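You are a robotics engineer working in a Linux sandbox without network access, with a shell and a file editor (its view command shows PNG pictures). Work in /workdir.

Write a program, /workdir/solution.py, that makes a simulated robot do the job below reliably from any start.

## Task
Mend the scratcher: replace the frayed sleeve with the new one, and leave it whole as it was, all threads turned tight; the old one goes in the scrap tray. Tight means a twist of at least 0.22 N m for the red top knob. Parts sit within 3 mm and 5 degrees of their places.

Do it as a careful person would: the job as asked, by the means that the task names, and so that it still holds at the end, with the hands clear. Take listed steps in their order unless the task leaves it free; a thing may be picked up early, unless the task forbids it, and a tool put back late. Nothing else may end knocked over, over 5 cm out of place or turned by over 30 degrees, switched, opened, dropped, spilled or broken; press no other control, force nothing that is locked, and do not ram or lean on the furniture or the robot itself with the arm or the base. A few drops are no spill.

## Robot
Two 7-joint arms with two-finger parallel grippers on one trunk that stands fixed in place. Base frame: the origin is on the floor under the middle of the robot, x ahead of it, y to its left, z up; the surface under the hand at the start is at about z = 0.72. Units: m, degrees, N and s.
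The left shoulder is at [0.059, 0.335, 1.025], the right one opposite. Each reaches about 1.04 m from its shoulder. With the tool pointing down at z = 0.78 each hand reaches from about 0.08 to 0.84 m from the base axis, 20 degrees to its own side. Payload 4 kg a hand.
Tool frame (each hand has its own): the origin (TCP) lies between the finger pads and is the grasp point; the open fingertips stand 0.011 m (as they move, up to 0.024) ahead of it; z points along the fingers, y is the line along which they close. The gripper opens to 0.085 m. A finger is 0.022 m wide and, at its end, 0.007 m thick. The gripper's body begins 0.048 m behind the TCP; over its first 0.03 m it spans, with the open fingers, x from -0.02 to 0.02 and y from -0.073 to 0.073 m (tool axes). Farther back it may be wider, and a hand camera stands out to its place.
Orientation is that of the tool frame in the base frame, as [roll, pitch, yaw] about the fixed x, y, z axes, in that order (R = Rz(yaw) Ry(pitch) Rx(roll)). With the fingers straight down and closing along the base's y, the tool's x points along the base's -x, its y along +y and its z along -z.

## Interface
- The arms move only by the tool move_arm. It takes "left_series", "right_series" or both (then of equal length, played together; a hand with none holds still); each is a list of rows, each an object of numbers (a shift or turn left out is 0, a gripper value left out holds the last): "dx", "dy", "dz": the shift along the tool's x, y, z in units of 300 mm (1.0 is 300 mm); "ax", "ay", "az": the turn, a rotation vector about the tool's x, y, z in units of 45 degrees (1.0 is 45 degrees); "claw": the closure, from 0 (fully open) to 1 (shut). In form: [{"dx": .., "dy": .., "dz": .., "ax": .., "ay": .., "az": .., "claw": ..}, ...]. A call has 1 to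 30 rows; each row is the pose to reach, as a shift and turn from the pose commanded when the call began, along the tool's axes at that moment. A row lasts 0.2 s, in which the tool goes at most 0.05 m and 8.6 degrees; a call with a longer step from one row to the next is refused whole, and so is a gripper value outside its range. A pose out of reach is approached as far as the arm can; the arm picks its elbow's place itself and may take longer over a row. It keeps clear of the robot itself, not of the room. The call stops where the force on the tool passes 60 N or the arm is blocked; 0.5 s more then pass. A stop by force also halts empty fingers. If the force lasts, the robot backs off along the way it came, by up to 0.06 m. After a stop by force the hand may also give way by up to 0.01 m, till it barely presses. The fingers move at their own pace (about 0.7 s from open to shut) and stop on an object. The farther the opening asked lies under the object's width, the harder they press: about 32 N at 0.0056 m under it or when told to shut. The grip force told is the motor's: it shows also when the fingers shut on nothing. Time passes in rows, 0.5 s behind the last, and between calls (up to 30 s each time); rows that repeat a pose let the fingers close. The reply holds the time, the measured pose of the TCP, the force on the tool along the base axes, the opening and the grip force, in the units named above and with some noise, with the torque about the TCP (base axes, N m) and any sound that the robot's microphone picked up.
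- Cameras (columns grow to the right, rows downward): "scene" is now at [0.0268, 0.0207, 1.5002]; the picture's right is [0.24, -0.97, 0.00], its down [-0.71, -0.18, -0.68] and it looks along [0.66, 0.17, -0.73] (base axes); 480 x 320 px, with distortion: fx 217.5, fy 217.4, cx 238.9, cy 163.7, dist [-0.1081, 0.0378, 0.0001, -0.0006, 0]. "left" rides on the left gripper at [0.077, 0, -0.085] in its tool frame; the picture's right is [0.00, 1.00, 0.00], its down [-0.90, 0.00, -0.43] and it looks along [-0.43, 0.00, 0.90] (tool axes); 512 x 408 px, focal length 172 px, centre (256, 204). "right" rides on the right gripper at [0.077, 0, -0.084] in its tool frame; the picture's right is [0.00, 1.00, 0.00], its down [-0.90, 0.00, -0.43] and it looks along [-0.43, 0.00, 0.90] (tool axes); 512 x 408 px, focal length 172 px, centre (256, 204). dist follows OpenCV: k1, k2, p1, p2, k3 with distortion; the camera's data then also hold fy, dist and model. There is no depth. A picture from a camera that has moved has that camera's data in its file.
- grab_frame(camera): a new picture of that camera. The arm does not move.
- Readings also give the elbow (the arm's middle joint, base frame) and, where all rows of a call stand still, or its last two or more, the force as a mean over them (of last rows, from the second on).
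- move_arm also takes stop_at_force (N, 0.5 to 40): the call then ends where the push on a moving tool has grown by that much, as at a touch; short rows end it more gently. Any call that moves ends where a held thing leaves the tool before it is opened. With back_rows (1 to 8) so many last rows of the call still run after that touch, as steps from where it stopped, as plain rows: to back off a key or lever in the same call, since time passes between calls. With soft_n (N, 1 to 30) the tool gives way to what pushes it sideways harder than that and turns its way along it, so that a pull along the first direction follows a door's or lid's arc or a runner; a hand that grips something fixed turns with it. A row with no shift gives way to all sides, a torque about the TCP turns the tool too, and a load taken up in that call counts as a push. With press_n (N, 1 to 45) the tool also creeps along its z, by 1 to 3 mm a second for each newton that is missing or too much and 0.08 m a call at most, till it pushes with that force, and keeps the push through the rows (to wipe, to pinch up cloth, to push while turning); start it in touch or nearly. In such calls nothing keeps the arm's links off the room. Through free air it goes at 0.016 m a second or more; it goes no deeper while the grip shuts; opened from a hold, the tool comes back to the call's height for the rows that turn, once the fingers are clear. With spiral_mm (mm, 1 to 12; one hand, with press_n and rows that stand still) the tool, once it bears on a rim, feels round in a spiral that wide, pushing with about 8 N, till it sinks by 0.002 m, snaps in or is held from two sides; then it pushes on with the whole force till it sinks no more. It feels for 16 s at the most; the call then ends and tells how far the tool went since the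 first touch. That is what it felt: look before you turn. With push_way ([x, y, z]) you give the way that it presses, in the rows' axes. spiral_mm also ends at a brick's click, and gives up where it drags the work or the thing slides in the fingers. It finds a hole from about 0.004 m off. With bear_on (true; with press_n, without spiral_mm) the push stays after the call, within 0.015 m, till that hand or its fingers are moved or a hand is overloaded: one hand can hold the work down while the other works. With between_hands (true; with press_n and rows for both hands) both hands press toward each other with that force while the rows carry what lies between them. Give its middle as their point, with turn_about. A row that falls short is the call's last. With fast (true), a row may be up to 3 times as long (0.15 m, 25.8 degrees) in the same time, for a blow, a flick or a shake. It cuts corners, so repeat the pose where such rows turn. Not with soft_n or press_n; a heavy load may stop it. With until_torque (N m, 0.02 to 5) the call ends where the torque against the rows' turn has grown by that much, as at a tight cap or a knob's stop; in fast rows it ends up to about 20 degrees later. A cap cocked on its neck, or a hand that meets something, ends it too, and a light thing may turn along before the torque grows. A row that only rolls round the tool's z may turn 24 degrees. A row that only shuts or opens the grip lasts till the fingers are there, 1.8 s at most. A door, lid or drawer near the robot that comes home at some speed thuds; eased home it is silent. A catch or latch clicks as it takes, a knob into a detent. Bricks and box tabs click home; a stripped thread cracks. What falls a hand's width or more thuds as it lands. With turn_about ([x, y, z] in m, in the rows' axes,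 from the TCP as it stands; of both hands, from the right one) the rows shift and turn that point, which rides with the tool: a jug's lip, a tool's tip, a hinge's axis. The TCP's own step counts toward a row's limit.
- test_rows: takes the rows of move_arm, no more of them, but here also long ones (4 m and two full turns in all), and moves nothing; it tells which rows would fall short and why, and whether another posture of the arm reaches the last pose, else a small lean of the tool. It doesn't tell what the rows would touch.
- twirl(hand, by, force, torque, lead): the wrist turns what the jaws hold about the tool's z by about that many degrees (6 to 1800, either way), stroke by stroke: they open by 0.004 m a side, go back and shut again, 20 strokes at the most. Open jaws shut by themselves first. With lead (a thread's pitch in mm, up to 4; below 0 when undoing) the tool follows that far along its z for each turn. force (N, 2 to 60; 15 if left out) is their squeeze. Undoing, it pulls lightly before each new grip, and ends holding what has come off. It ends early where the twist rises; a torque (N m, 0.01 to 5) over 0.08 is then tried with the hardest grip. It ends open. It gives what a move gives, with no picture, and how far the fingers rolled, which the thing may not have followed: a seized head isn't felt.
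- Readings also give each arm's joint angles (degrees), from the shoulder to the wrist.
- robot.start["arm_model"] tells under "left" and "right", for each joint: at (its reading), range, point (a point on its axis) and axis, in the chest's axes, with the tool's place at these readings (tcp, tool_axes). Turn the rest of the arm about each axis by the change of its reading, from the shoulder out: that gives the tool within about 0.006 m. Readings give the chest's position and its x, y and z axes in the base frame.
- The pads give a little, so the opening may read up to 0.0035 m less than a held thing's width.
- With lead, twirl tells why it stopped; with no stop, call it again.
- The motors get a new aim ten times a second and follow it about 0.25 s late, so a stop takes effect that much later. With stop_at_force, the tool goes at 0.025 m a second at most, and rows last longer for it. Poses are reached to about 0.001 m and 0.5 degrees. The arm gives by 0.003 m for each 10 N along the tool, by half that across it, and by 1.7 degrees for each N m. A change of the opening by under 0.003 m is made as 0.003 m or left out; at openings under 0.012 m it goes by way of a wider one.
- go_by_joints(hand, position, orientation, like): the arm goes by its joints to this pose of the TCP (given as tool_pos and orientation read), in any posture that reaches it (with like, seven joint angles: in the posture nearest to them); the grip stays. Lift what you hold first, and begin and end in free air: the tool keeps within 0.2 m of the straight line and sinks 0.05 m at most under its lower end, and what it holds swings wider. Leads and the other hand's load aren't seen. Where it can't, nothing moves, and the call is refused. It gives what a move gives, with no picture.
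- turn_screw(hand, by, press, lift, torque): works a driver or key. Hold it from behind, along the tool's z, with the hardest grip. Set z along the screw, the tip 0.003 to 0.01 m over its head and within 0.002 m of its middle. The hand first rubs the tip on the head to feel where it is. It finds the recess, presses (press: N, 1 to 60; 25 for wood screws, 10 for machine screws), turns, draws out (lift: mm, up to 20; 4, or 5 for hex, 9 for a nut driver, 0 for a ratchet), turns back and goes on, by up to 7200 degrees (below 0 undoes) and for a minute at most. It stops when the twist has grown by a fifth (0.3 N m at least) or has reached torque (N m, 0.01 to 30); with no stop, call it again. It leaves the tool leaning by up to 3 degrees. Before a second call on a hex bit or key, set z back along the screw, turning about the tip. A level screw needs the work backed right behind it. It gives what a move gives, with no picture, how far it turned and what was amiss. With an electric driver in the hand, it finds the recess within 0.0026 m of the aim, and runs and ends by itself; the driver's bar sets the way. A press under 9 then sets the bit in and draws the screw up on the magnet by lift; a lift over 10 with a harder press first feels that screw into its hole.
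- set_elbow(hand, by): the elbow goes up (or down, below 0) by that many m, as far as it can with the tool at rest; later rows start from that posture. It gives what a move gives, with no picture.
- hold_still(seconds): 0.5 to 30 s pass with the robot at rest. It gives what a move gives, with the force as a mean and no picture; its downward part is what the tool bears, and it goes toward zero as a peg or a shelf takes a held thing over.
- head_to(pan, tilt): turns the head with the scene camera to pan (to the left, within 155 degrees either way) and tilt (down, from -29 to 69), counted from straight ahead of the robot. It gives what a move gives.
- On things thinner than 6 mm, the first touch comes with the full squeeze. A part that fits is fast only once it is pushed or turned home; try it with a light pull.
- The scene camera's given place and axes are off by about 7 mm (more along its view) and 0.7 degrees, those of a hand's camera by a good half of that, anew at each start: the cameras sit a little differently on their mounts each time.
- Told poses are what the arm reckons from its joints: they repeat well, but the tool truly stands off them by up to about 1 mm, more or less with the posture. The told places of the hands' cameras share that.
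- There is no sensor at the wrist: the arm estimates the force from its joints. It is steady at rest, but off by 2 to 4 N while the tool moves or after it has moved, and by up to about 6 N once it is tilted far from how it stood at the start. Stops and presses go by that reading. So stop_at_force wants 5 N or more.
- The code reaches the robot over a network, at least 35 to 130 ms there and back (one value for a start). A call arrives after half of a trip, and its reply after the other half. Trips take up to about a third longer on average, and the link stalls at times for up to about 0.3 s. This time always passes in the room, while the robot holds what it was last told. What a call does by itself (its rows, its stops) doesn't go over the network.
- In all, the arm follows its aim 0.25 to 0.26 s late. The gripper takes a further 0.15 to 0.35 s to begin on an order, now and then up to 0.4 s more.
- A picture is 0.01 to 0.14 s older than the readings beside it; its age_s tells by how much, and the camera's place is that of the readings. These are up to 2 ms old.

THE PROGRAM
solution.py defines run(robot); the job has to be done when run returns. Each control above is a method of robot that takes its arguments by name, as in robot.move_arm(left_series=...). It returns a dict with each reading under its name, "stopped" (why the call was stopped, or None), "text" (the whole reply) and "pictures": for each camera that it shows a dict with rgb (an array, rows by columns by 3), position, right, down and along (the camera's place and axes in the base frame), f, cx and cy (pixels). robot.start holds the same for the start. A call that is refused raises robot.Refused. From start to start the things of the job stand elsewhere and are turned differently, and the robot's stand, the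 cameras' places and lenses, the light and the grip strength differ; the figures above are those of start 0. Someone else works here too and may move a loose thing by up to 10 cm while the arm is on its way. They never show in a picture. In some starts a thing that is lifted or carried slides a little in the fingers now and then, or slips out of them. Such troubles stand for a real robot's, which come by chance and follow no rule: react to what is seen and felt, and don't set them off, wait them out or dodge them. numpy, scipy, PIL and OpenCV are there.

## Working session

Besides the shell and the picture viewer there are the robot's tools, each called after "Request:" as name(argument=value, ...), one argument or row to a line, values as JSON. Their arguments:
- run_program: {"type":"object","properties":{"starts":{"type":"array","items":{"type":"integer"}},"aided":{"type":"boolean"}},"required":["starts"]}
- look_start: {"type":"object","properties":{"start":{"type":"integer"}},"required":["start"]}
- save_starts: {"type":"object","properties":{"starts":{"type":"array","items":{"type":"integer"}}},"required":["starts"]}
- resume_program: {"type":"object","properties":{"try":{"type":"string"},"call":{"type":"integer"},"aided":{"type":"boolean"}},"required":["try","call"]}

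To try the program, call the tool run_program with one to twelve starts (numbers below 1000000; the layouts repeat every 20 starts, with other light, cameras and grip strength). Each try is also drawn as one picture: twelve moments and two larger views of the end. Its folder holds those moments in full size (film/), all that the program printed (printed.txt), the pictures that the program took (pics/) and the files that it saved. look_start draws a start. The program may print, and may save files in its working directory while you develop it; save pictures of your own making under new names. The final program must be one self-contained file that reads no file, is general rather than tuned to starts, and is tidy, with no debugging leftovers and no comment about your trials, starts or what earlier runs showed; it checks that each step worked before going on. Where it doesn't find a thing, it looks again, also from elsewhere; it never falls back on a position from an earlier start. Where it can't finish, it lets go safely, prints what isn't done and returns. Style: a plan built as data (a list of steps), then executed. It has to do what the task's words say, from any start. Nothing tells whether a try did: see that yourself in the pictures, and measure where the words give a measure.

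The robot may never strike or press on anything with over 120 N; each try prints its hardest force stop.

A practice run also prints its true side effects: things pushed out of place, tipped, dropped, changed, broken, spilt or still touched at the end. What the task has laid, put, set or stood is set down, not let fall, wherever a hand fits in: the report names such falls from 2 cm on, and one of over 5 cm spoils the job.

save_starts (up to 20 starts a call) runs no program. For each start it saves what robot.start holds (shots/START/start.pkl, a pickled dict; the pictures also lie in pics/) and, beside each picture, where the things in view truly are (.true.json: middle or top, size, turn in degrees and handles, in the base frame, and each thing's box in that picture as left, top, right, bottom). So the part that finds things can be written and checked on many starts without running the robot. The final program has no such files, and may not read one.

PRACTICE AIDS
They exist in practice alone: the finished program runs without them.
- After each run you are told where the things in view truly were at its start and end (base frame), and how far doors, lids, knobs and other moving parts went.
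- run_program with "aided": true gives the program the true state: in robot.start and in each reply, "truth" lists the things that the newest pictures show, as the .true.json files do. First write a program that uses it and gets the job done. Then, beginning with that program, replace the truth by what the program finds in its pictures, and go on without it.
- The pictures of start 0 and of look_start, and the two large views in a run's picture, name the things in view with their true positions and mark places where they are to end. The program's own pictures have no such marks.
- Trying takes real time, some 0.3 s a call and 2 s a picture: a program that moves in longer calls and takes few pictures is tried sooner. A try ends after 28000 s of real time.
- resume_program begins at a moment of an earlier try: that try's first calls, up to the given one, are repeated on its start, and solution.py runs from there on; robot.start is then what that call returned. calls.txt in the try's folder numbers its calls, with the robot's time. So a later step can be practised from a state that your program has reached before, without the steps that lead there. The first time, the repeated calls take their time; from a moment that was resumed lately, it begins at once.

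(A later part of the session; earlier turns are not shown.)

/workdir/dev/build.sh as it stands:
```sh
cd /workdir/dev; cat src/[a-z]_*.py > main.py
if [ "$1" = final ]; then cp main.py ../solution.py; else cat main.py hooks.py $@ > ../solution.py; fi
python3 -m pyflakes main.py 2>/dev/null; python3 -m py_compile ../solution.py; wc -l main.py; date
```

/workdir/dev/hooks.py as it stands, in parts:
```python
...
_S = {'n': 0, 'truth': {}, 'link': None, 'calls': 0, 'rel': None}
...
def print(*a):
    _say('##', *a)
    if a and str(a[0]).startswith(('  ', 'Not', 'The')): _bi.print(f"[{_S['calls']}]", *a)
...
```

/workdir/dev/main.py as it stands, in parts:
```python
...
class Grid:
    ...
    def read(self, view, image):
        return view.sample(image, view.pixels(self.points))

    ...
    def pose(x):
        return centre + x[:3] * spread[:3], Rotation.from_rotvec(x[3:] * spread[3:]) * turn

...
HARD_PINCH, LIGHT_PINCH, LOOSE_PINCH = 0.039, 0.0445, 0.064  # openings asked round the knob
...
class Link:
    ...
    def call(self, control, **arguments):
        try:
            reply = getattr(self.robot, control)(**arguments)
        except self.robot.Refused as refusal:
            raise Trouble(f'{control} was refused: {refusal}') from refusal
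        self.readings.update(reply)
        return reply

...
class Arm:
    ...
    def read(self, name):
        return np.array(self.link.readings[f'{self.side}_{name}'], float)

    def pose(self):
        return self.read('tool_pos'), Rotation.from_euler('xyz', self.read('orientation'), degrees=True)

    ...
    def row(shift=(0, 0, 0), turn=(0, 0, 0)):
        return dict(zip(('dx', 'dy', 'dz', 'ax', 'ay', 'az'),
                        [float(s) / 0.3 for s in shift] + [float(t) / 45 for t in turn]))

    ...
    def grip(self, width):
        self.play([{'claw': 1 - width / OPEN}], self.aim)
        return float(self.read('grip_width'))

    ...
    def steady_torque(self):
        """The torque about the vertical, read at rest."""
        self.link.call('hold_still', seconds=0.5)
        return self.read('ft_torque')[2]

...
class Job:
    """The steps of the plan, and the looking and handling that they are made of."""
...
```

```bash
cd /workdir && sed -n '/put the frayed/,$p' runs/017_start1/log.txt | cut -c1-260 | sed 's/mv _call2//; s/J \[.*ez [0-9.]*//' | head -70
```

```text
[117 267s] ## put the frayed sleeve in the scrap tray
[119 271s]   r 14 [0.4503, -0.4195, 1.0805] F [0.0, 0.4, -2.3] Tz -0.1 w 0.0851 0.1   
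[120 274s]   l 14 [0.5689, -0.0351, 0.9732] F [-1.2, -0.4, 4.8] Tz -0.07 w 0.0851 0.1   
[121 274s]  see find_standing frayed sleeve NONE
[121 274s]  see plate hand (-1.1 -0.3) 0.86 0.84
[122 283s]   l 18 [0.5759, -0.0863, 0.8108] F [-0.7, 0.4, 1.9] Tz 0.0 w 0.0851 0.1   
[123 283s]  see find_standing frayed sleeve (0.8 1.6 -0.1) 0.40 lean 0/0 h 0
[123 283s]  see plate hand (-1.6 0.4) 0.54 0.60
[124 286s]   l 7 [0.5863, -0.1532, 0.796] F [-1.1, -0.1, 3.4] Tz 0.07 w 0.0851 0.0   
[125 286s]  see find_standing frayed sleeve (2.1 2.0 -0.2) 0.37 lean 0/0 h 0
[125 286s]  see plate hand (-3.7 3.8) 0.43 0.65
[126 288s]   l 1 [0.5863, -0.1527, 0.7964] F [-1.9, 0.1, 3.4] Tz 0.07 w 0.0543 34.4   
[127 294s]   l 20 [0.5866, -0.1522, 0.9309] F [-1.7, -0.4, 1.3] Tz 0.12 w 0.0456 0.0  stopped in row 14 (left hand): the held thing left the tool; the commanded pose is now the  load err (0.5 3.3 134.3) tilt 0 es
[127 294s] ##   the frayed sleeve slipped out of the left hand
[128 295s]   l 1 [0.5866, -0.1522, 0.9305] F [-1.1, -0.3, 1.3] Tz 0.05 w 0.0851 0.1   
[129 298s]   l 5 [0.5867, -0.152, 0.9737] F [-1.5, 1.0, 1.6] Tz -0.07 w 0.0851 0.0   
[130 298s]  see plate head (15.5 -0.2) 0.82 0.92
[131 302s]   l 17 [0.4499, 0.4197, 1.081] F [-1.7, -0.7, 2.0] Tz 0.11 w 0.0851 0.2   
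[132 304s]   r 10 [0.5511, -0.2448, 0.9735] F [1.7, -1.6, 1.1] Tz 0.18 w 0.0851 0.0   
[133 304s]  see plate hand (-0.5 4.0) 0.61 0.63
[134 304s]  see find_standing frayed sleeve (-0.3 1.1 -0.0) 0.43 lean 0/0 h 0
[134 304s]  see find_standing frayed sleeve NONE
[136 308s]   r 10 [0.4494, -0.4204, 1.0803] F [2.6, -0.4, -1.2] Tz -0.02 w 0.0851 0.1   
[137 311s]   l 14 [0.569, -0.0354, 0.9741] F [-1.1, -1.9, 1.8] Tz 0.02 w 0.0851 0.1   
[138 311s]  see find_standing frayed sleeve (-50.4 -109.1 -0.1) 0.50 lean 0/0 h 0
[138 311s]  see plate hand NONE
[139 313s]   l 5 [0.5312, -0.1448, 0.9743] F [-0.6, -0.2, 1.9] Tz 0.07 w 0.0851 0.1   
[140 313s]  see find_standing frayed sleeve NONE
[140 313s]  see plate hand (-0.6 1.8) 0.36 0.94
[141 315s]   l 5 [0.5695, -0.0341, 0.974] F [-1.3, 2.2, 3.0] Tz 0.1 w 0.0851 0.1   
[142 315s]  see find_standing frayed sleeve NONE
[142 315s]  see plate hand (-1.1 -0.6) 0.87 0.78
[143 322s]   l 18 [0.5756, -0.0872, 0.8103] F [0.5, -0.8, 3.4] Tz -0.15 w 0.0851 0.1   
[144 322s]  see find_standing frayed sleeve (0.6 2.8 -0.2) 0.36 lean 0/0 h 0
[144 322s]  see plate hand NONE
[145 326s]   l 7 [0.5866, -0.1524, 0.7954] F [-2.3, 0.0, 2.7] Tz 0.24 w 0.0851 0.1   
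[146 326s]  see find_standing frayed sleeve NONE
[146 326s]  see plate hand (-2.5 2.9) 0.43 0.65
[146 326s] ##   the frayed sleeve is not where it was
[147 334s]   l 18 [0.5866, -0.1513, 0.9738] F [-1.3, -0.8, 1.5] Tz -0.1 w 0.0851 0.1   
[148 334s]  see plate head (16.3 -0.2) 0.83 0.83
[149 338s]   l 17 [0.4509, 0.4207, 1.0792] F [-0.6, -0.2, 0.6] Tz 0.09 w 0.0851 0.1   
[150 341s]   r 10 [0.5493, -0.2444, 0.9739] F [0.7, -1.5, -0.1] Tz 0.07 w 0.0851 0.1   
[151 341s]  see plate hand (-0.6 4.0) 0.61 0.60
[152 341s]  see find_standing frayed sleeve (0.1 1.0 -0.0) 0.43 lean 0/0 h 0
[152 341s]  see find_standing frayed sleeve NONE
[154 344s]   r 10 [0.45, -0.4197, 1.0807] F [0.1, -3.2, -1.9] Tz 0.01 w 0.0851 0.1   
[155 348s]   l 14 [0.5694, -0.0358, 0.9745] F [0.7, 1.9, 3.3] Tz -0.18 w 0.0851 0.1   
[156 348s]  see find_standing frayed sleeve NONE
[156 348s]  see plate hand (-0.7 -0.1) 0.87 0.73
[157 355s]   l 18 [0.5758, -0.0856, 0.8101] F [-1.1, -0.8, 2.7] Tz 0.05 w 0.0851 0.0   
[158 355s]  see find_standing frayed sleeve NONE
[158 355s]  see plate hand (-2.6 1.0) 0.55 0.53
[158 355s] ##   the frayed sleeve is not where it was
[159 362s]   l 17 [0.5761, -0.0846, 0.9735] F [-1.0, -0.4, 2.0] Tz -0.04 w 0.0851 0.0   
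[160 362s]  see plate head (25.3 -0.7) 0.83 0.76
[161 366s]   l 16 [0.4501, 0.4204, 1.078] F [-1.4, -0.8, 1.5] Tz 0.18 w 0.0851 0.0   
[162 369s]   r 10 [0.549, -0.2449, 0.9734] F [1.4, -0.6, -0.5] Tz 0.27 w 0.0851 0.0   
[163 369s]  see plate hand (-0.5 4.1) 0.62 0.61
[164 369s]  see find_standing frayed sleeve (-0.4 1.0 -0.0) 0.42 lean 0/0 h 0
[164 369s]  see find_standing frayed sleeve NONE
[166 372s]   r 10 [0.45, -0.4203, 1.0801] F [-0.3, -0.4, -2.2] Tz -0.06 w 0.0851 0.0   
[167 376s]   l 14 [0.5692, -0.0355, 0.974] F [-1.1, -0.5, 2.7] Tz 0.08 w 0.0851 0.1   
[168 376s]  see find_standing frayed sleeve NONE
[168 376s]  see plate hand (-1.1 -0.4) 0.88 0.82
[169 383s]   l 18 [0.5765, -0.0872, 0.8113] F [-1.0, 0.8, 2.5] Tz 0.0 w 0.0851 0.1   
[170 383s]  see find_standing frayed sleeve NONE
[170 383s]  see plate hand (-2.6 3.1) 0.55 0.55
[170 383s] ##   the frayed sleeve is not where it was
[171 390s]   l 17 [0.5769, -0.0865, 0.9741] F [-1.2, -1.6, -0.8] Tz -0.02 w 0.0851 0.0   
```

```bash
cd /workdir && cat > dev/lg.sh <<'E'
awk -F'[][ ]' -v a=$2 -v b=$3 '$2>=a && $2<=b' runs/$1/log.txt | sed 's/mv _call2//; s/J \[.*ez \([0-9.]*\)/ez\1/; s/the force on the tool changed by as much as was asked; the[a-z ]*/FORCE /; s/stopped in row/STOP/' | cut -c1-${4:-230}
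E
sh dev/lg.sh 017_start12 143 300
```

```text
[143 336s] ## put on the new sleeve
[144 340s]   l 16 [0.4501, 0.421, 1.0797] F [-0.2, -0.7, 1.4] Tz 0.17 w 0.0853 0.0 ez1.44  
[145 344s]   r 17 [0.4037, -0.2178, 0.974] F [-1.7, -2.3, 3.4] Tz -0.46 w 0.0848 0.1 ez1.33  
[146 344s]  see plate hand (-1.2 3.0) 0.37 0.69
[147 347s]   r 10 [0.4124, -0.5001, 0.9741] F [-1.5, -3.1, 6.0] Tz -0.13 w 0.0848 0.0 ez1.33  
[148 347s]  see find_standing new sleeve (0.7 0.8 -0.2) 0.90 lean 0/0 h 0
[149 356s]   r 20 [0.4342, -0.4438, 0.7889] F [-1.6, -3.6, 5.8] Tz -0.09 w 0.0848 0.0 ez1.22  
[150 356s]  see find_standing new sleeve (0.8 0.7 -0.3) 0.87 lean 0/0 h 0
[151 359s]   r 7 [0.4576, -0.3807, 0.7739] F [-2.7, -4.0, 5.3] Tz -0.24 w 0.0848 0.1 ez1.21  
[152 359s]  see find_standing new sleeve NONE
[152 359s] ##   the new sleeve is not where it was
[153 368s]   r 21 [0.4573, -0.3799, 0.9746] F [-1.7, -3.1, 3.5] Tz -0.27 w 0.0848 0.1 ez1.36  
[154 368s]  see plate head (5.9 4.8) 0.87 0.78
[155 371s]   r 10 [0.3906, -0.4722, 0.9945] F [0.0, -0.4, 1.3] Tz -0.11 w 0.0848 0.0 ez1.44  
[156 371s]  see find_standing new sleeve (0.0 1.6 -0.1) 0.92 lean 0/0 h 0
[156 371s]  see find_lying new sleeve (13.9 11.7 -11.4) 0.51 lean 91/0 h 179
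[156 371s]  see find_standing new sleeve NONE
[156 371s]  see find_lying new sleeve NONE
[157 374s]   r 7 [0.4189, -0.4306, 0.8593] F [-0.1, -0.3, 1.5] Tz -0.11 w 0.0848 0.0 ez1.41  
[158 374s]  see find_standing new sleeve (0.6 1.4 -0.1) 0.92 lean 0/0 h 0
[158 374s]  see find_lying new sleeve (5.9 11.5 -11.6) 0.40 lean 90/0 h 58
[159 379s]   r 19 [0.4048, -0.2134, 0.9739] F [-2.3, -1.3, 2.9] Tz -0.33 w 0.0848 0.1 ez1.33  
[160 379s]  see plate hand (-1.0 3.1) 0.33 0.67
[161 382s]   r 10 [0.414, -0.4993, 0.9747] F [-1.6, -3.6, 6.3] Tz -0.12 w 0.0848 0.0 ez1.33  
[162 382s]  see find_standing new sleeve (0.7 1.1 -0.2) 0.90 lean 0/0 h 0
[163 390s]   r 20 [0.4351, -0.4441, 0.7889] F [-1.0, -2.7, 5.6] Tz -0.05 w 0.0848 0.1 ez1.22  
[164 390s]  see find_standing new sleeve (0.3 -1.3 -0.4) 0.88 lean 0/0 h 0
[165 394s]   r 7 [0.4573, -0.3821, 0.7739] F [-2.3, -3.5, 4.1] Tz -0.23 w 0.0848 0.0 ez1.21  
[166 394s]  see find_standing new sleeve NONE
[166 394s] ##   the new sleeve is not where it was
[167 402s]   r 21 [0.4576, -0.3823, 0.9746] F [-2.1, -2.2, 4.1] Tz -0.19 w 0.0848 0.0 ez1.36  
[168 402s]  see plate head (6.0 5.1) 0.87 0.78
[169 405s]   r 10 [0.3889, -0.4735, 0.9939] F [0.0, 0.8, 2.8] Tz -0.19 w 0.0848 0.1 ez1.44  
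[170 405s]  see find_standing new sleeve (0.2 1.4 -0.1) 0.91 lean 0/0 h 0
[170 405s]  see find_lying new sleeve (10.1 19.6 -11.8) 0.41 lean 81/0 h 60
[170 405s]  see find_standing new sleeve NONE
[170 405s]  see find_lying new sleeve NONE
[171 409s]   r 7 [0.419, -0.4308, 0.8596] F [0.1, -2.2, 2.3] Tz -0.05 w 0.0848 0.0 ez1.41  
[172 409s]  see find_standing new sleeve (-1.2 0.9 -0.1) 0.91 lean 0/0 h 0
[172 409s]  see find_lying new sleeve NONE
[173 413s]   r 19 [0.4048, -0.2126, 0.9741] F [-1.4, -1.8, 3.6] Tz -0.32 w 0.0848 0.1 ez1.33  
[174 413s]  see plate hand (-1.0 2.7) 0.33 0.66
[175 416s]   r 10 [0.4131, -0.4997, 0.9745] F [-1.6, -3.6, 4.3] Tz -0.05 w 0.0848 0.2 ez1.33  
[176 416s]  see find_standing new sleeve (0.9 1.0 -0.2) 0.90 lean 0/0 h 0
[177 425s]   r 20 [0.4352, -0.4443, 0.7888] F [-1.6, -2.8, 6.2] Tz -0.13 w 0.0848 0.1 ez1.22  
[178 425s]  see find_standing new sleeve (0.2 -1.4 -0.4) 0.88 lean 0/0 h 0
[179 428s]   r 7 [0.4571, -0.3825, 0.7738] F [-1.0, -4.1, 4.8] Tz 0.0 w 0.0848 0.2 ez1.21  
[180 428s]  see find_standing new sleeve (0.1 -0.2 -0.6) 0.85 lean 0/0 h 0
[181 430s]   r 1 [0.4572, -0.3824, 0.7739] F [-0.9, -4.2, 5.3] Tz -0.01 w 0.0556 20.9 ez1.21  
[182 434s]   r 20 [0.3556, -0.1277, 0.9905] F [-1.4, -3.1, 2.2] Tz -0.41 w 0.0556 20.5 ez1.36   load err (0.0 0.3 -0.0) tilt 0 est 0.1
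[183 434s]  see load new sleeve change (0.1 0.4 -2.3) err (0.1 0.6 -2.3) lean 0.7 true 0
[184 435s]   r 1 [0.3555, -0.1285, 0.9884] F [-0.7, -2.2, 2.0] Tz -0.23 w 0.0556 20.3 ez1.36   load err (-0.2 -0.3 -3.4) tilt 1 est 0.2
[185 435s]  see plate head (6.1 5.0) 0.76 0.79
[186 442s]   r 30 [0.3561, -0.1296, 0.8403] F [-1.6, -4.9, 3.8] Tz -0.31 w 0.0556 20.5 ez1.26   load err (0.5 0.6 -2.5) tilt 1 est 0.0
[187 445s]   r 10 [0.3561, -0.1295, 0.7962] F [-0.9, -2.5, 3.3] Tz -0.18 w 0.0556 20.5 ez1.23 STOP 10 (right hand): FORCE (0.5 0.7 -2.6) tilt 0 est 0.1
[188 446s]   r 1 [0.3561, -0.1284, 0.7961] F [-0.5, -2.4, 2.5] Tz -0.34 w 0.0848 0.0 ez1.23  
[189 447s]   r 4 [0.3899, -0.1873, 0.8114] F [-2.4, -0.7, 1.9] Tz -0.51 w 0.0848 0.0 ez1.23  
[190 447s]  see find_standing new sleeve (1.5 -0.6 -0.1) 0.65 lean 0/0 h 0
[190 447s]  see plate hand NONE
[190 447s] ## put the collar back
[191 450s]   r 7 [0.4086, -0.2221, 0.9748] F [-1.9, -1.7, 3.1] Tz -0.3 w 0.0848 0.1 ez1.33  
[192 450s]  see plate hand (-1.4 3.5) 0.36 0.71
[193 452s]   r 9 [0.5103, 0.017, 0.9731] F [-2.9, -1.3, 2.3] Tz -0.46 w 0.0848 0.1 ez1.24  
[194 452s]  see find_standing wooden collar (-0.3 -0.5 -0.1) 0.78 lean 0/0 h 0
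[195 462s]   r 23 [0.4657, 0.0696, 0.7545] F [-2.0, -2.2, 3.3] Tz -0.46 w 0.0848 0.0 ez1.12  
[196 462s]  see find_standing wooden collar (0.1 0.7 -0.1) 0.77 lean 0/0 h 0
[197 466s]   r 8 [0.4238, 0.1242, 0.74] F [-1.9, -2.5, 2.5] Tz -0.46 w 0.0848 0.2 ez1.12  
[198 466s]  see find_standing wooden collar (1.3 -1.0 -0.1) 0.82 lean 0/0 h 0
[199 467s]   r 1 [0.4258, 0.1226, 0.7403] F [-2.8, -1.0, 1.9] Tz -0.35 w 0.0848 0.1 ez1.12  
[200 468s]   r 1 [0.426, 0.1225, 0.7403] F [-2.5, -1.0, 2.0] Tz -0.36 w 0.0596 23.4 ez1.12  
[201 473s]   r 20 [0.3581, -0.1329, 0.9566] F [-2.5, -0.7, 2.7] Tz -0.38 w 0.0596 22.6 ez1.34   load err (1.5 -0.6 0.3) tilt 0 est 0.2
[202 473s]  see load wooden collar change (-0.9 1.1 -2.4) err (0.5 -0.5 -2.1) lean 4.4 true 0
[203 474s]   r 1 [0.3607, -0.1344, 0.9541] F [-2.3, -1.9, 3.1] Tz -0.45 w 0.0596 23.6 ez1.33   load err (0.0 0.3 -3.1) tilt 5 est 0.0
[204 474s]  see plate head (5.8 4.7) 0.76 0.83
[205 476s]   r 24 [0.3602, -0.1348, 0.9202] F [-3.6, -2.7, 2.0] Tz -0.52 w 0.0592 21.0 ez1.31 STOP 9 (right hand): FORCE (-0.5 0.9 -5.1) tilt 23 est 0.1
[206 493s]   r 3 [0.3612, -0.1363, 0.9161] F [-2.8, 2.8, 9.3] Tz -0.56 w 0.058 23.7 ez1.3  the right tool went since the first touch: [0.0011, -0.0014, -0.003]  load err (-1.2 1.0 -7.9) tilt 22 est 1.4
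[207 494s]   r 17 [0.3612, -0.1362, 0.9161] F [-3.8, -0.2, 3.0] Tz -0.46 w 0.058 23.5 ez1.3 STOP 2 (right hand): FORCE (-1.2 1.1 -7.9) tilt 22 est 1.3
[208 501s]   r 3 [0.3611, -0.1365, 0.9161] F [-2.3, -1.4, 2.8] Tz -0.42 w 0.058 23.8 ez1.3 STOP 3 (right hand): it sank and bears again, or is held from two sides; the com the right tool went since the first touch: [-0.0001, -0.00
[209 502s]   r 17 [0.3611, -0.1365, 0.9161] F [-2.2, -1.4, 3.1] Tz -0.44 w 0.058 24.7 ez1.3 STOP 2 (right hand): FORCE (-1.2 1.8 -7.9) tilt 22 est 1.4
[210 508s]   r 3 [0.3611, -0.1367, 0.9162] F [-2.2, 1.1, 3.2] Tz -0.46 w 0.058 23.8 ez1.3 STOP 3 (right hand): it sank and bears again, or is held from two sides; the com the right tool went since the first touch: [-0.0001, -0.000
[211 509s]   r 17 [0.3611, -0.1367, 0.9159] F [-2.4, -1.2, 3.8] Tz -0.5 w 0.058 24.4 ez1.3 STOP 2 (right hand): FORCE (-1.3 1.7 -8.1) tilt 21 est 1.8
[212 517s]   r 3 [0.3614, -0.1365, 0.9159] F [-3.1, -2.3, 4.1] Tz -0.59 w 0.058 23.7 ez1.3 STOP 3 (right hand): it sank and bears again, or is held from two sides; the com the right tool went since the first touch: [0.0003, 0.0002
[212 517s] ##   the wooden collar does not go down to its seat
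[212 517s]  spot wooden collar right [ 0.4  -0.33  0.73] 0.0s
[213 520s]   r 5 [0.3611, -0.1364, 0.9592] F [-2.2, -1.7, 1.9] Tz -0.45 w 0.058 23.9 ez1.33   load err (-1.2 0.9 -7.8) tilt 21 est 1.7
[214 520s] ##   the wooden collar does not sit in the fingers as it should
[214 520s]  spot wooden collar right [ 0.4  -0.33  0.73] 0.0s
[215 524s]   r 17 [0.3986, -0.3392, 0.7901] F [-1.8, -1.0, 4.4] Tz -0.38 w 0.058 23.7 ez1.2   load err (0.0 1.3 -8.1) tilt 22 est 3.0
[216 527s]   r 13 [0.3988, -0.3383, 0.7437] F [-2.7, -2.0, 4.7] Tz -0.45 w 0.058 23.8 ez1.15 STOP 12 (right hand): FORCE (0.2 1.2 -7.5) tilt 21 est 3.0
[217 528s]   r 1 [0.3989, -0.3384, 0.7437] F [-2.6, -2.1, 4.7] Tz -0.45 w 0.0853 0.1 ez1.15  
[218 530s]   r 4 [0.3939, -0.4086, 0.7576] F [-2.1, -1.7, 3.9] Tz -0.3 w 0.0853 0.1 ez1.16  
[219 530s]  see find_standing wooden collar (0.5 1.6 -0.1) 0.76 lean 0/0 h 0
[220 539s]   r 22 [0.3942, -0.4075, 0.9745] F [-1.8, -2.2, 3.2] Tz -0.38 w 0.0853 0.0 ez1.32  
[221 539s]  see plate head (6.3 5.0) 0.84 0.75
[222 541s]   r 7 [0.4082, -0.2181, 0.9735] F [-2.3, -0.7, 3.8] Tz -0.34 w 0.0853 0.0 ez1.31  
[223 541s]  see plate hand (-0.2 2.9) 0.34 0.68
[224 544s]   r 9 [0.3893, -0.4738, 0.9742] F [-1.5, -1.7, 3.3] Tz -0.16 w 0.0853 0.1 ez1.31  
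[225 544s]  see find_standing wooden collar (0.2 1.2 -0.1) 0.76 lean 0/0 h 0
[226 554s]   r 23 [0.3932, -0.4042, 0.7549] F [-1.6, -1.9, 6.1] Tz -0.28 w 0.0853 0.0 ez1.17  
[227 554s]  see find_standing wooden collar (1.4 1.2 -0.2) 0.76 lean 0/0 h 0
[228 556s]   r 10 [0.426, -0.4817, 0.9737] F [-1.1, -2.0, 4.0] Tz -0.11 w 0.0853 0.0 ez1.32  
[229 556s]  see find_standing wooden collar (0.8 1.6 -0.2) 0.79 lean 0/0 h 0
[230 566s]   r 23 [0.4445, -0.4157, 0.7551] F [-2.0, -2.7, 5.8] Tz -0.14 w 0.0853 0.1 ez1.18  
[231 566s]  see find_standing wooden collar (1.3 2.0 -0.3) 0.77 lean 0/0 h 0
[232 570s]   r 8 [0.4636, -0.3489, 0.7401] F [-2.5, -3.5, 4.6] Tz -0.28 w 0.0853 0.0 ez1.16  
[233 570s]  see find_standing wooden collar (0.7 1.4 -0.5) 0.85 lean 0/0 h 0
[234 571s]   r 1 [0.4637, -0.3493, 0.7402] F [-2.4, -3.2, 4.6] Tz -0.28 w 0.0596 22.0 ez1.16  
[235 576s]   r 19 [0.3595, -0.1326, 0.9563] F [-1.6, -2.1, 1.4] Tz -0.25 w 0.0596 22.4 ez1.32   load err (-0.5 0.7 -0.4) tilt 0 est 0.3
[236 576s]  see load wooden collar change (-0.1 1.3 -3.8) err (-0.6 2.0 -4.2) lean 3.1 true 0
[237 576s]   r 1 [0.3597, -0.1339, 0.9568] F [-2.2, -2.4, 1.9] Tz -0.43 w 0.0596 21.1 ez1.33   load err (-0.2 1.8 -5.1) tilt 3 est 0.1
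[238 576s]  see plate head (6.6 5.0) 0.74 0.79
[239 582s]   r 24 [0.3599, -0.1342, 0.8398] F [-1.6, -2.3, 2.5] Tz -0.31 w 0.0601 21.9 ez1.25 STOP 24 (right hand): FORCE (0.0 2.6 -5.0) tilt 0 est 0.3
[240 584s]   r 1 [0.3599, -0.1342, 0.8398] F [-1.7, -2.2, 2.1] Tz -0.33 w 0.0853 0.1 ez1.25  
[241 585s]   r 4 [0.3924, -0.1919, 0.8553] F [-1.6, -1.2, 2.3] Tz -0.29 w 0.0853 0.1 ez1.26  
[242 585s]  see find_standing wooden collar (1.9 -1.1 0.0) 0.64 lean 0/0 h 0
[242 585s]  see plate hand (1.0 1.1) 0.37 0.51
[242 585s] ## put the blue sleeve back
[243 587s]   r 6 [0.4067, -0.2189, 0.9743] F [-1.6, -2.2, 2.6] Tz -0.34 w 0.0853 0.0 ez1.31  
[244 587s]  see plate hand (-0.6 3.3) 0.35 0.69
[245 590s]   r 9 [0.5058, -0.3618, 0.9744] F [-1.8, -2.1, 4.2] Tz -0.16 w 0.0853 0.1 ez1.35  
[246 590s]  see find_standing blue sleeve (1.0 1.5 -0.2) 0.92 lean 0/0 h 0
[247 598s]   r 20 [0.531, -0.3078, 0.7885] F [-0.6, -2.5, 4.6] Tz 0.0 w 0.0853 0.1 ez1.2  
[248 598s]  see find_standing blue sleeve (1.0 0.3 -0.5) 0.93 lean 0/0 h 0
[249 602s]   r 7 [0.5614, -0.2485, 0.7739] F [-1.1, -2.7, 4.4] Tz -0.04 w 0.0853 0.1 ez1.18  
[250 602s]  see find_standing blue sleeve (1.2 -0.1 -0.9) 0.95 lean 0/0 h 0
[251 604s]   r 1 [0.5611, -0.2487, 0.774] F [-1.3, -2.7, 6.4] Tz -0.23 w 0.0545 25.6 ez1.18  
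[252 605s]   r 19 [0.5003, -0.2137, 0.8241] F [-1.0, -3.5, 3.3] Tz -0.14 w 0.0468 0.1 ez1.24 STOP 6 (right hand): the held thing left the tool; the commanded pose is now the  load err (-58.8 31.8 49.2) tilt 0 est 0.5
[252 605s] ##   the blue sleeve slipped out of the right hand
[253 606s]   r 1 [0.5006, -0.2133, 0.824] F [-1.0, -3.4, 3.1] Tz -0.17 w 0.0853 0.1 ez1.23  
[254 613s]   r 15 [0.5, -0.2139, 0.9737] F [-1.8, -2.2, 4.7] Tz -0.33 w 0.0853 0.0 ez1.35  
[255 613s]  see plate head (6.2 5.1) 0.85 0.74
[256 615s]   r 8 [0.4709, -0.3248, 0.9942] F [-0.2, 1.5, 1.2] Tz -0.14 w 0.0853 0.0 ez1.43  
[257 615s]  see find_standing blue sleeve (-0.9 1.8 -0.1) 0.93 lean 0/0 h 0
[257 615s]  see find_lying blue sleeve (8.9 4.0 -11.0) 0.45 lean 82/0 h 37
[257 615s]  see find_standing blue sleeve NONE
[257 615s]  see find_lying blue sleeve NONE
[258 619s]   r 7 [0.5312, -0.3015, 0.8603] F [0.2, 0.7, 0.9] Tz -0.06 w 0.0853 0.1 ez1.38  
[259 619s]  see find_standing blue sleeve (-0.5 1.0 -0.1) 0.97 lean 0/0 h 0
[259 619s]  see find_lying blue sleeve NONE
[260 623s]   r 17 [0.4057, -0.2142, 0.9738] F [-1.2, -1.8, 3.2] Tz -0.32 w 0.0853 0.1 ez1.31  
[261 623s]  see plate hand (-0.8 3.0) 0.33 0.65
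[262 626s]   r 9 [0.5045, -0.3595, 0.9741] F [-2.0, -1.5, 4.8] Tz -0.27 w 0.0853 0.1 ez1.35  
[263 626s]  see find_standing blue sleeve (0.6 1.7 -0.2) 0.92 lean 0/0 h 0
[264 634s]   r 20 [0.5303, -0.3065, 0.7886] F [-2.2, -1.7, 4.9] Tz -0.17 w 0.0853 0.0 ez1.2  
[265 634s]  see find_standing blue sleeve (0.5 0.0 -0.5) 0.93 lean 0/0 h 0
[266 638s]   r 7 [0.5598, -0.2457, 0.7734] F [-2.1, -3.3, 4.4] Tz -0.18 w 0.0853 0.1 ez1.17  
[267 638s]  see find_standing blue sleeve (0.9 -0.1 -1.0) 0.95 lean 0/0 h 0
[268 640s]   r 1 [0.5596, -0.246, 0.7736] F [-2.0, -3.3, 4.6] Tz -0.19 w 0.0556 25.2 ez1.17  
[269 644s]   r 19 [0.357, -0.1273, 0.9905] F [-1.3, -1.5, 1.5] Tz -0.37 w 0.0556 24.9 ez1.35   load err (0.0 0.6 -1.1) tilt 0 est 0.4
[270 644s]  see load blue sleeve change (0.4 -0.5 -1.5) err (0.5 0.2 -2.6) lean 0.8 true 0
[271 645s]   r 1 [0.3569, -0.127, 0.988] F [-1.7, -1.5, 2.3] Tz -0.37 w 0.0556 24.9 ez1.34   load err (0.2 0.3 -3.1) tilt 1 est 0.2
[272 645s]  see plate head (6.5 5.2) 0.76 0.82
[273 650s]   r 22 [0.357, -0.1292, 0.8959] F [-1.2, -3.6, 2.3] Tz -0.4 w 0.0556 25.1 ez1.28 STOP 21 (right hand): FORCE (0.3 1.0 -2.2) tilt 1 est 0.3
[274 668s]   r 3 [0.3541, -0.1264, 0.8863] F [-3.0, -8.0, 11.8] Tz -0.48 w 0.0536 21.6 ez1.28  the right tool went since the first touch: [-0.0027, 0.0024, -0.0014]  load err (-2.3 4.9 -3.8) tilt 0 est 0.9
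[275 669s]   r 2 [0.3538, -0.1252, 0.8801] F [-2.6, -5.8, 17.3] Tz -0.21 w 0.0536 21.5 ez1.27   load err (-2.7 6.1 -10.0) tilt 0 est 0.8
[276 686s]   r 3 [0.3505, -0.121, 0.8776] F [-2.1, -0.1, 13.3] Tz -0.42 w 0.0536 20.6 ez1.27  the right tool went since the first touch: [-0.0032, 0.0043, -0.0028]  load err (-4.8 8.4 -12.5) tilt 0 est 1.3
[277 687s]   r 2 [0.3505, -0.1209, 0.8711] F [-2.2, -1.1, 18.6] Tz -0.37 w 0.0536 21.3 ez1.26   load err (-4.8 8.5 -19.0) tilt 0 est 1.2
[278 694s]   r 3 [0.3514, -0.1203, 0.8708] F [-2.5, -1.7, 1.8] Tz -0.42 w 0.0536 20.6 ez1.26 STOP 3 (right hand): it sank and bears again, or is held from two sides; the com the right tool went since the first touch: [0.0009, 0.00
[279 695s]   r 2 [0.3514, -0.1203, 0.8707] F [-2.6, -1.5, 2.3] Tz -0.44 w 0.0536 20.5 ez1.26 STOP 2 (right hand): FORCE (-4.9 9.0 -19.4) tilt 0 est 1.1
[279 695s] ##   the blue sleeve does not go down to its seat
[279 695s]  spot blue sleeve right [ 0.48 -0.33  0.76] 0.0s
[280 700s]   r 13 [0.3516, -0.1207, 0.9927] F [-2.7, -1.2, 0.5] Tz -0.55 w 0.0536 20.6 ez1.34   load err (-5.7 8.6 -19.4) tilt 0 est 1.2
[281 700s] ##   the blue sleeve does not sit in the fingers as it should
[281 700s]  spot blue sleeve right [ 0.48 -0.33  0.76] 0.0s
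[282 705s]   r 18 [0.4801, -0.3292, 0.8232] F [-1.2, -1.2, 3.5] Tz -0.23 w 0.0536 20.7 ez1.23   load err (4.0 10.2 -18.9) tilt 1 est 0.8
[283 708s]   r 13 [0.48, -0.3286, 0.7616] F [-1.4, -2.8, 5.6] Tz -0.08 w 0.0536 20.8 ez1.17   load err (3.9 9.8 -19.5) tilt 1 est 0.8
[283 708s] ##   the blue sleeve did not come to rest at the expected height
[283 708s]  spot blue sleeve right [ 0.48 -0.33  0.76] 0.0s
[284 709s]   r 1 [0.4801, -0.3287, 0.762] F [-1.3, -2.8, 5.6] Tz -0.08 w 0.0536 20.9 ez1.17   load err (4.0 9.6 -19.1) tilt 1 est 0.8
[284 709s] ##   the blue sleeve did not come to rest at the expected height
[284 709s]  spot blue sleeve right [ 0.48 -0.33  0.76] 0.0s
[285 710s]   r 1 [0.4802, -0.3286, 0.7607] F [-1.5, -2.5, 5.5] Tz -0.16 w 0.0536 20.9 ez1.17   load err (4.1 9.7 -19.4) tilt 1 est 0.8
[285 710s] ##   the blue sleeve did not come to rest at the expected height
[285 710s]  spot blue sleeve right [ 0.48 -0.33  0.76] 0.0s
[286 710s]   r 1 [0.4801, -0.3285, 0.7615] F [-1.5, -2.0, 4.9] Tz -0.23 w 0.0536 20.4 ez1.17   load err (4.0 9.8 -19.6) tilt 1 est 0.8
[286 710s] ##   the blue sleeve did not come to rest at the expected height
[287 714s]   r 13 [0.405, -0.2145, 0.9736] F [-1.2, -2.1, 2.8] Tz -0.35 w 0.0536 20.7 ez1.3   load err (-5.6 9.1 -19.5) tilt 1 est 1.0
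[288 714s]  see plate hand NONE
[289 714s]  see plate head (6.1 5.5) 0.82 0.78
[290 714s]   r 1 [0.4052, -0.2148, 0.974] F [-1.1, -1.9, 2.9] Tz -0.28 w 0.0536 20.7 ez1.3   load err (-5.4 8.8 -19.1) tilt 1 est 0.9
[291 714s]  see plate hand NONE
[292 714s]  see plate head (6.0 5.6) 0.82 0.76
[293 716s]   r 4 [0.4277, -0.2543, 0.974] F [-2.2, -1.1, 2.6] Tz -0.35 w 0.0536 20.9 ez1.28   load err (-4.9 9.3 -19.1) tilt 1 est 1.0
[294 716s]  see plate hand NONE
[295 716s]  see plate head (6.2 5.6) 0.82 0.78
[296 718s]   r 5 [0.3876, -0.1833, 0.9743] F [-2.9, -1.9, 1.3] Tz -0.51 w 0.0536 20.5 ez1.31   load err (-4.9 9.2 -19.8) tilt 1 est 0.9
[297 718s]  see plate hand NONE
[298 718s]  see plate head (6.0 5.6) 0.81 0.74
[298 718s] ##   the post is not to be seen
[298 718s]  spot blue sleeve right [ 0.48 -0.33  0.76] 0.0s
[299 722s]   r 14 [0.4805, -0.3296, 0.8239] F [-2.9, -1.1, 3.5] Tz -0.46 w 0.0536 21.1 ez1.22   load err (3.4 9.7 -19.2) tilt 1 est 0.8
[300 725s]   r 13 [0.4807, -0.3293, 0.7614] F [-1.3, -2.3, 4.4] Tz -0.24 w 0.0536 20.8 ez1.16   load err (3.6 10.0 -18.7) tilt 1 est 0.8
[300 725s] ##   the blue sleeve did not come to rest at the expected height
[300 725s]  spot blue sleeve right [ 0.48 -0.33  0.76] 0.0s
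```

```bash
cd /workdir && cat > dev/exp_torque.py <<'E'

def run(robot):
    job = Job(robot); arm = job.arms['right']; link = job.link
    def yaw():
        link.call('grab_frame', camera='right')
        T = _S['truth']
        return T['red top knob']['yaw'], T.get('scratcher base', {}).get('yaw'), T.get('blue sleeve', {}).get('yaw')
    def tz(): return float(arm.read('ft_torque')[2])
    _bi.print('start', yaw(), tz())
    for sense, n in ((-1, 22), (1, 26)):
        arm.grip(HARD_PINCH); _bi.print('pinch', arm.read('grip_width'), tz(), arm.steady_torque())
        for i in range(n):
            link.call('move_arm', right_series=[arm.row(turn=(0, 0, -1.5 * sense))])
            a = tz(); w = float(arm.read('grip_width')); o = link.readings['right_orientation'][2]
            _bi.print(i, 'hand', o, 'Tz', a, arm.steady_torque(), w, yaw())
        arm.aim = arm.pose()
        arm.grip(LOOSE_PINCH); _bi.print('open', tz(), arm.steady_torque(), yaw())
E
sh dev/build.sh exp_torque.py
```

```text
1539 main.py
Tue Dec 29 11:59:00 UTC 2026
```

Request:
resume_program(
  try="017_start2",
  call=361,
  aided=true,
)

```text
start 2: the program ran to its end; ended at 951 s after 155 calls; force stops 0; side effects: none; picture: runs/018_start2/film.png
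truly, at the start (base frame, m): scratcher base middle [0.594, -0.037, 0.822], turned -147.0 degrees; new sleeve middle [0.764, -0.548, 0.759], turned -162.0 degrees; wooden collar middle [0.594, -0.037, 0.827], turned -147.0 degrees; blue sleeve middle [0.594, -0.037, 0.873], turned -147.0 degrees; red top knob middle [0.594, -0.037, 0.932], turned -147.0 degrees; frayed sleeve middle [0.594, -0.037, 0.781], turned -147.0 degrees; claw scrap top [0.69, 0.31, 0.724], turned -90.0 degrees
truly, at the end (base frame, m): scratcher base middle [0.594, -0.038, 0.822], turned -147.0 degrees; new sleeve middle [0.593, -0.038, 0.781], turned -125.0 degrees; wooden collar middle [0.594, -0.038, 0.827], turned -150.0 degrees; blue sleeve middle [0.593, -0.038, 0.873], turned -153.0 degrees; red top knob middle [0.594, -0.038, 0.932], turned -152.0 degrees; frayed sleeve middle [0.682, 0.309, 0.763], turned -120.0 degrees; claw scrap top [0.69, 0.31, 0.724], turned -90.0 degrees; scrap tray middle [0.69, 0.31, 0.737], turned -90.0 degrees
5 (175.0, -147.0, -161.0)
8 hand 176.4 Tz 0.39 0.42 0.0475 (174.0, -147.0, -161.0)
9 hand 175.2 Tz 0.59 0.48 0.0475 (172.0, -147.0, -161.0)
10 hand 173.9 Tz 0.63 0.59 0.0475 (172.0, -147.0, -161.0)
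11 hand 172.3 Tz 0.61 0.42 0.0475 (171.0, -147.0, -161.0)
12 hand 170.6 Tz 0.6 0.51 0.0475 (171.0, -147.0, -161.0)
13 hand 168.9 Tz 0.49 0.39 0.0475 (170.0, -147.0, -161.0)
14 hand 167.3 Tz 0.41 0.4 0.0475 (170.0, -147.0, -161.0)
15 hand 166.0 Tz 0.55 0.55 0.0475 (170.0, -147.0, -161.0)
16 hand 164.5 Tz 0.48 0.47 0.0472 (170.0, -147.0, -161.0)
17 hand 162.8 Tz 0.4 0.31 0.0472 (170.0, -147.0, -161.0)
18 hand 161.2 Tz 0.36 0.36 0.0472 (170.0, -147.0, -161.0)
19 hand 159.6 Tz 0.38 0.3 0.0468 (170.0, -147.0, -161.0)
20 hand 157.8 Tz 0.35 0.21 0.0464 (170.0, -147.0, -161.0)
21 hand 156.7 Tz 0.43 0.35 0.0464 (170.0, -147.0, -161.0)
open 0.15 0.15 (170.0, -147.0, -161.0)
pinch 0.0464 0.24 0.14
0 hand 157.0 Tz -0.28 -0.18 0.0464 (171.0, -147.0, -161.0)
1 hand 158.2 Tz -0.32 -0.37 0.0464 (172.0, -147.0, -161.0)
2 hand 159.8 Tz -0.49 -0.28 0.0464 (173.0, -147.0, -161.0)
3 hand 161.3 Tz -0.25 -0.16 0.0464 (175.0, -147.0, -161.0)
4 hand 162.9 Tz -0.31 -0.3 0.0464 (176.0, -147.0, -161.0)
5 hand 164.5 Tz -0.27 -0.16 0.0464 (178.0, -147.0, -161.0)
6 hand 165.9 Tz -0.28 -0.28 0.0464 (179.0, -147.0, -161.0)
7 hand 167.6 Tz -0.26 -0.27 0.0464 (-179.0, -147.0, -161.0)
8 hand 169.1 Tz -0.22 -0.11 0.0464 (-177.0, -147.0, -161.0)
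9 hand 170.6 Tz -0.13 -0.13 0.0464 (-176.0, -147.0, -161.0)
10 hand 172.2 Tz -0.2 -0.07 0.0464 (-174.0, -147.0, -161.0)
11 hand 173.5 Tz -0.17 -0.17 0.0464 (-173.0, -147.0, -161.0)
12 hand 175.2 Tz -0.12 -0.13 0.0464 (-171.0, -147.0, -161.0)
13 hand 176.8 Tz -0.09 0.05 0.0464 (-170.0, -147.0, -161.0)
14 hand 178.1 Tz -0.02 0.1 0.0464 (-168.0, -147.0, -161.0)
15 hand 179.8 Tz -0.01 0.09 0.0464 (-166.0, -147.0, -161.0)
16 hand -178.9 Tz 0.03 0.02 0.0464 (-165.0, -147.0, -161.0)
17 hand -177.5 Tz 0.1 0.03 0.0464 (-164.0, -147.0, -161.0)
18 hand -175.9 Tz -0.04 -0.01 0.0464 (-162.0, -147.0, -161.0)
19 hand -174.4 Tz -0.13 -0.16 0.0464 (-161.0, -147.0, -161.0)
20 hand -173.7 Tz -0.52 -0.5 0.0464 (-160.0, -147.0, -160.0)
21 hand -172.0 Tz -0.42 -0.11 0.0464 (-158.0, -147.0, -158.0)
22 hand -170.4 Tz -0.31 -0.17 0.0464 (-157.0, -147.0, -157.0)
23 hand -168.6 Tz -0.23 -0.06 0.0464 (-155.0, -147.0, -155.0)
24 hand -166.6 Tz -0.01 -0.01 0.0464 (-153.0, -147.0, -154.0)
25 hand -165.5 Tz -0.15 -0.08 0.0464 (-152.0, -147.0, -153.0)
open 0.11 0.1 (-152.0, -147.0, -153.0)
```

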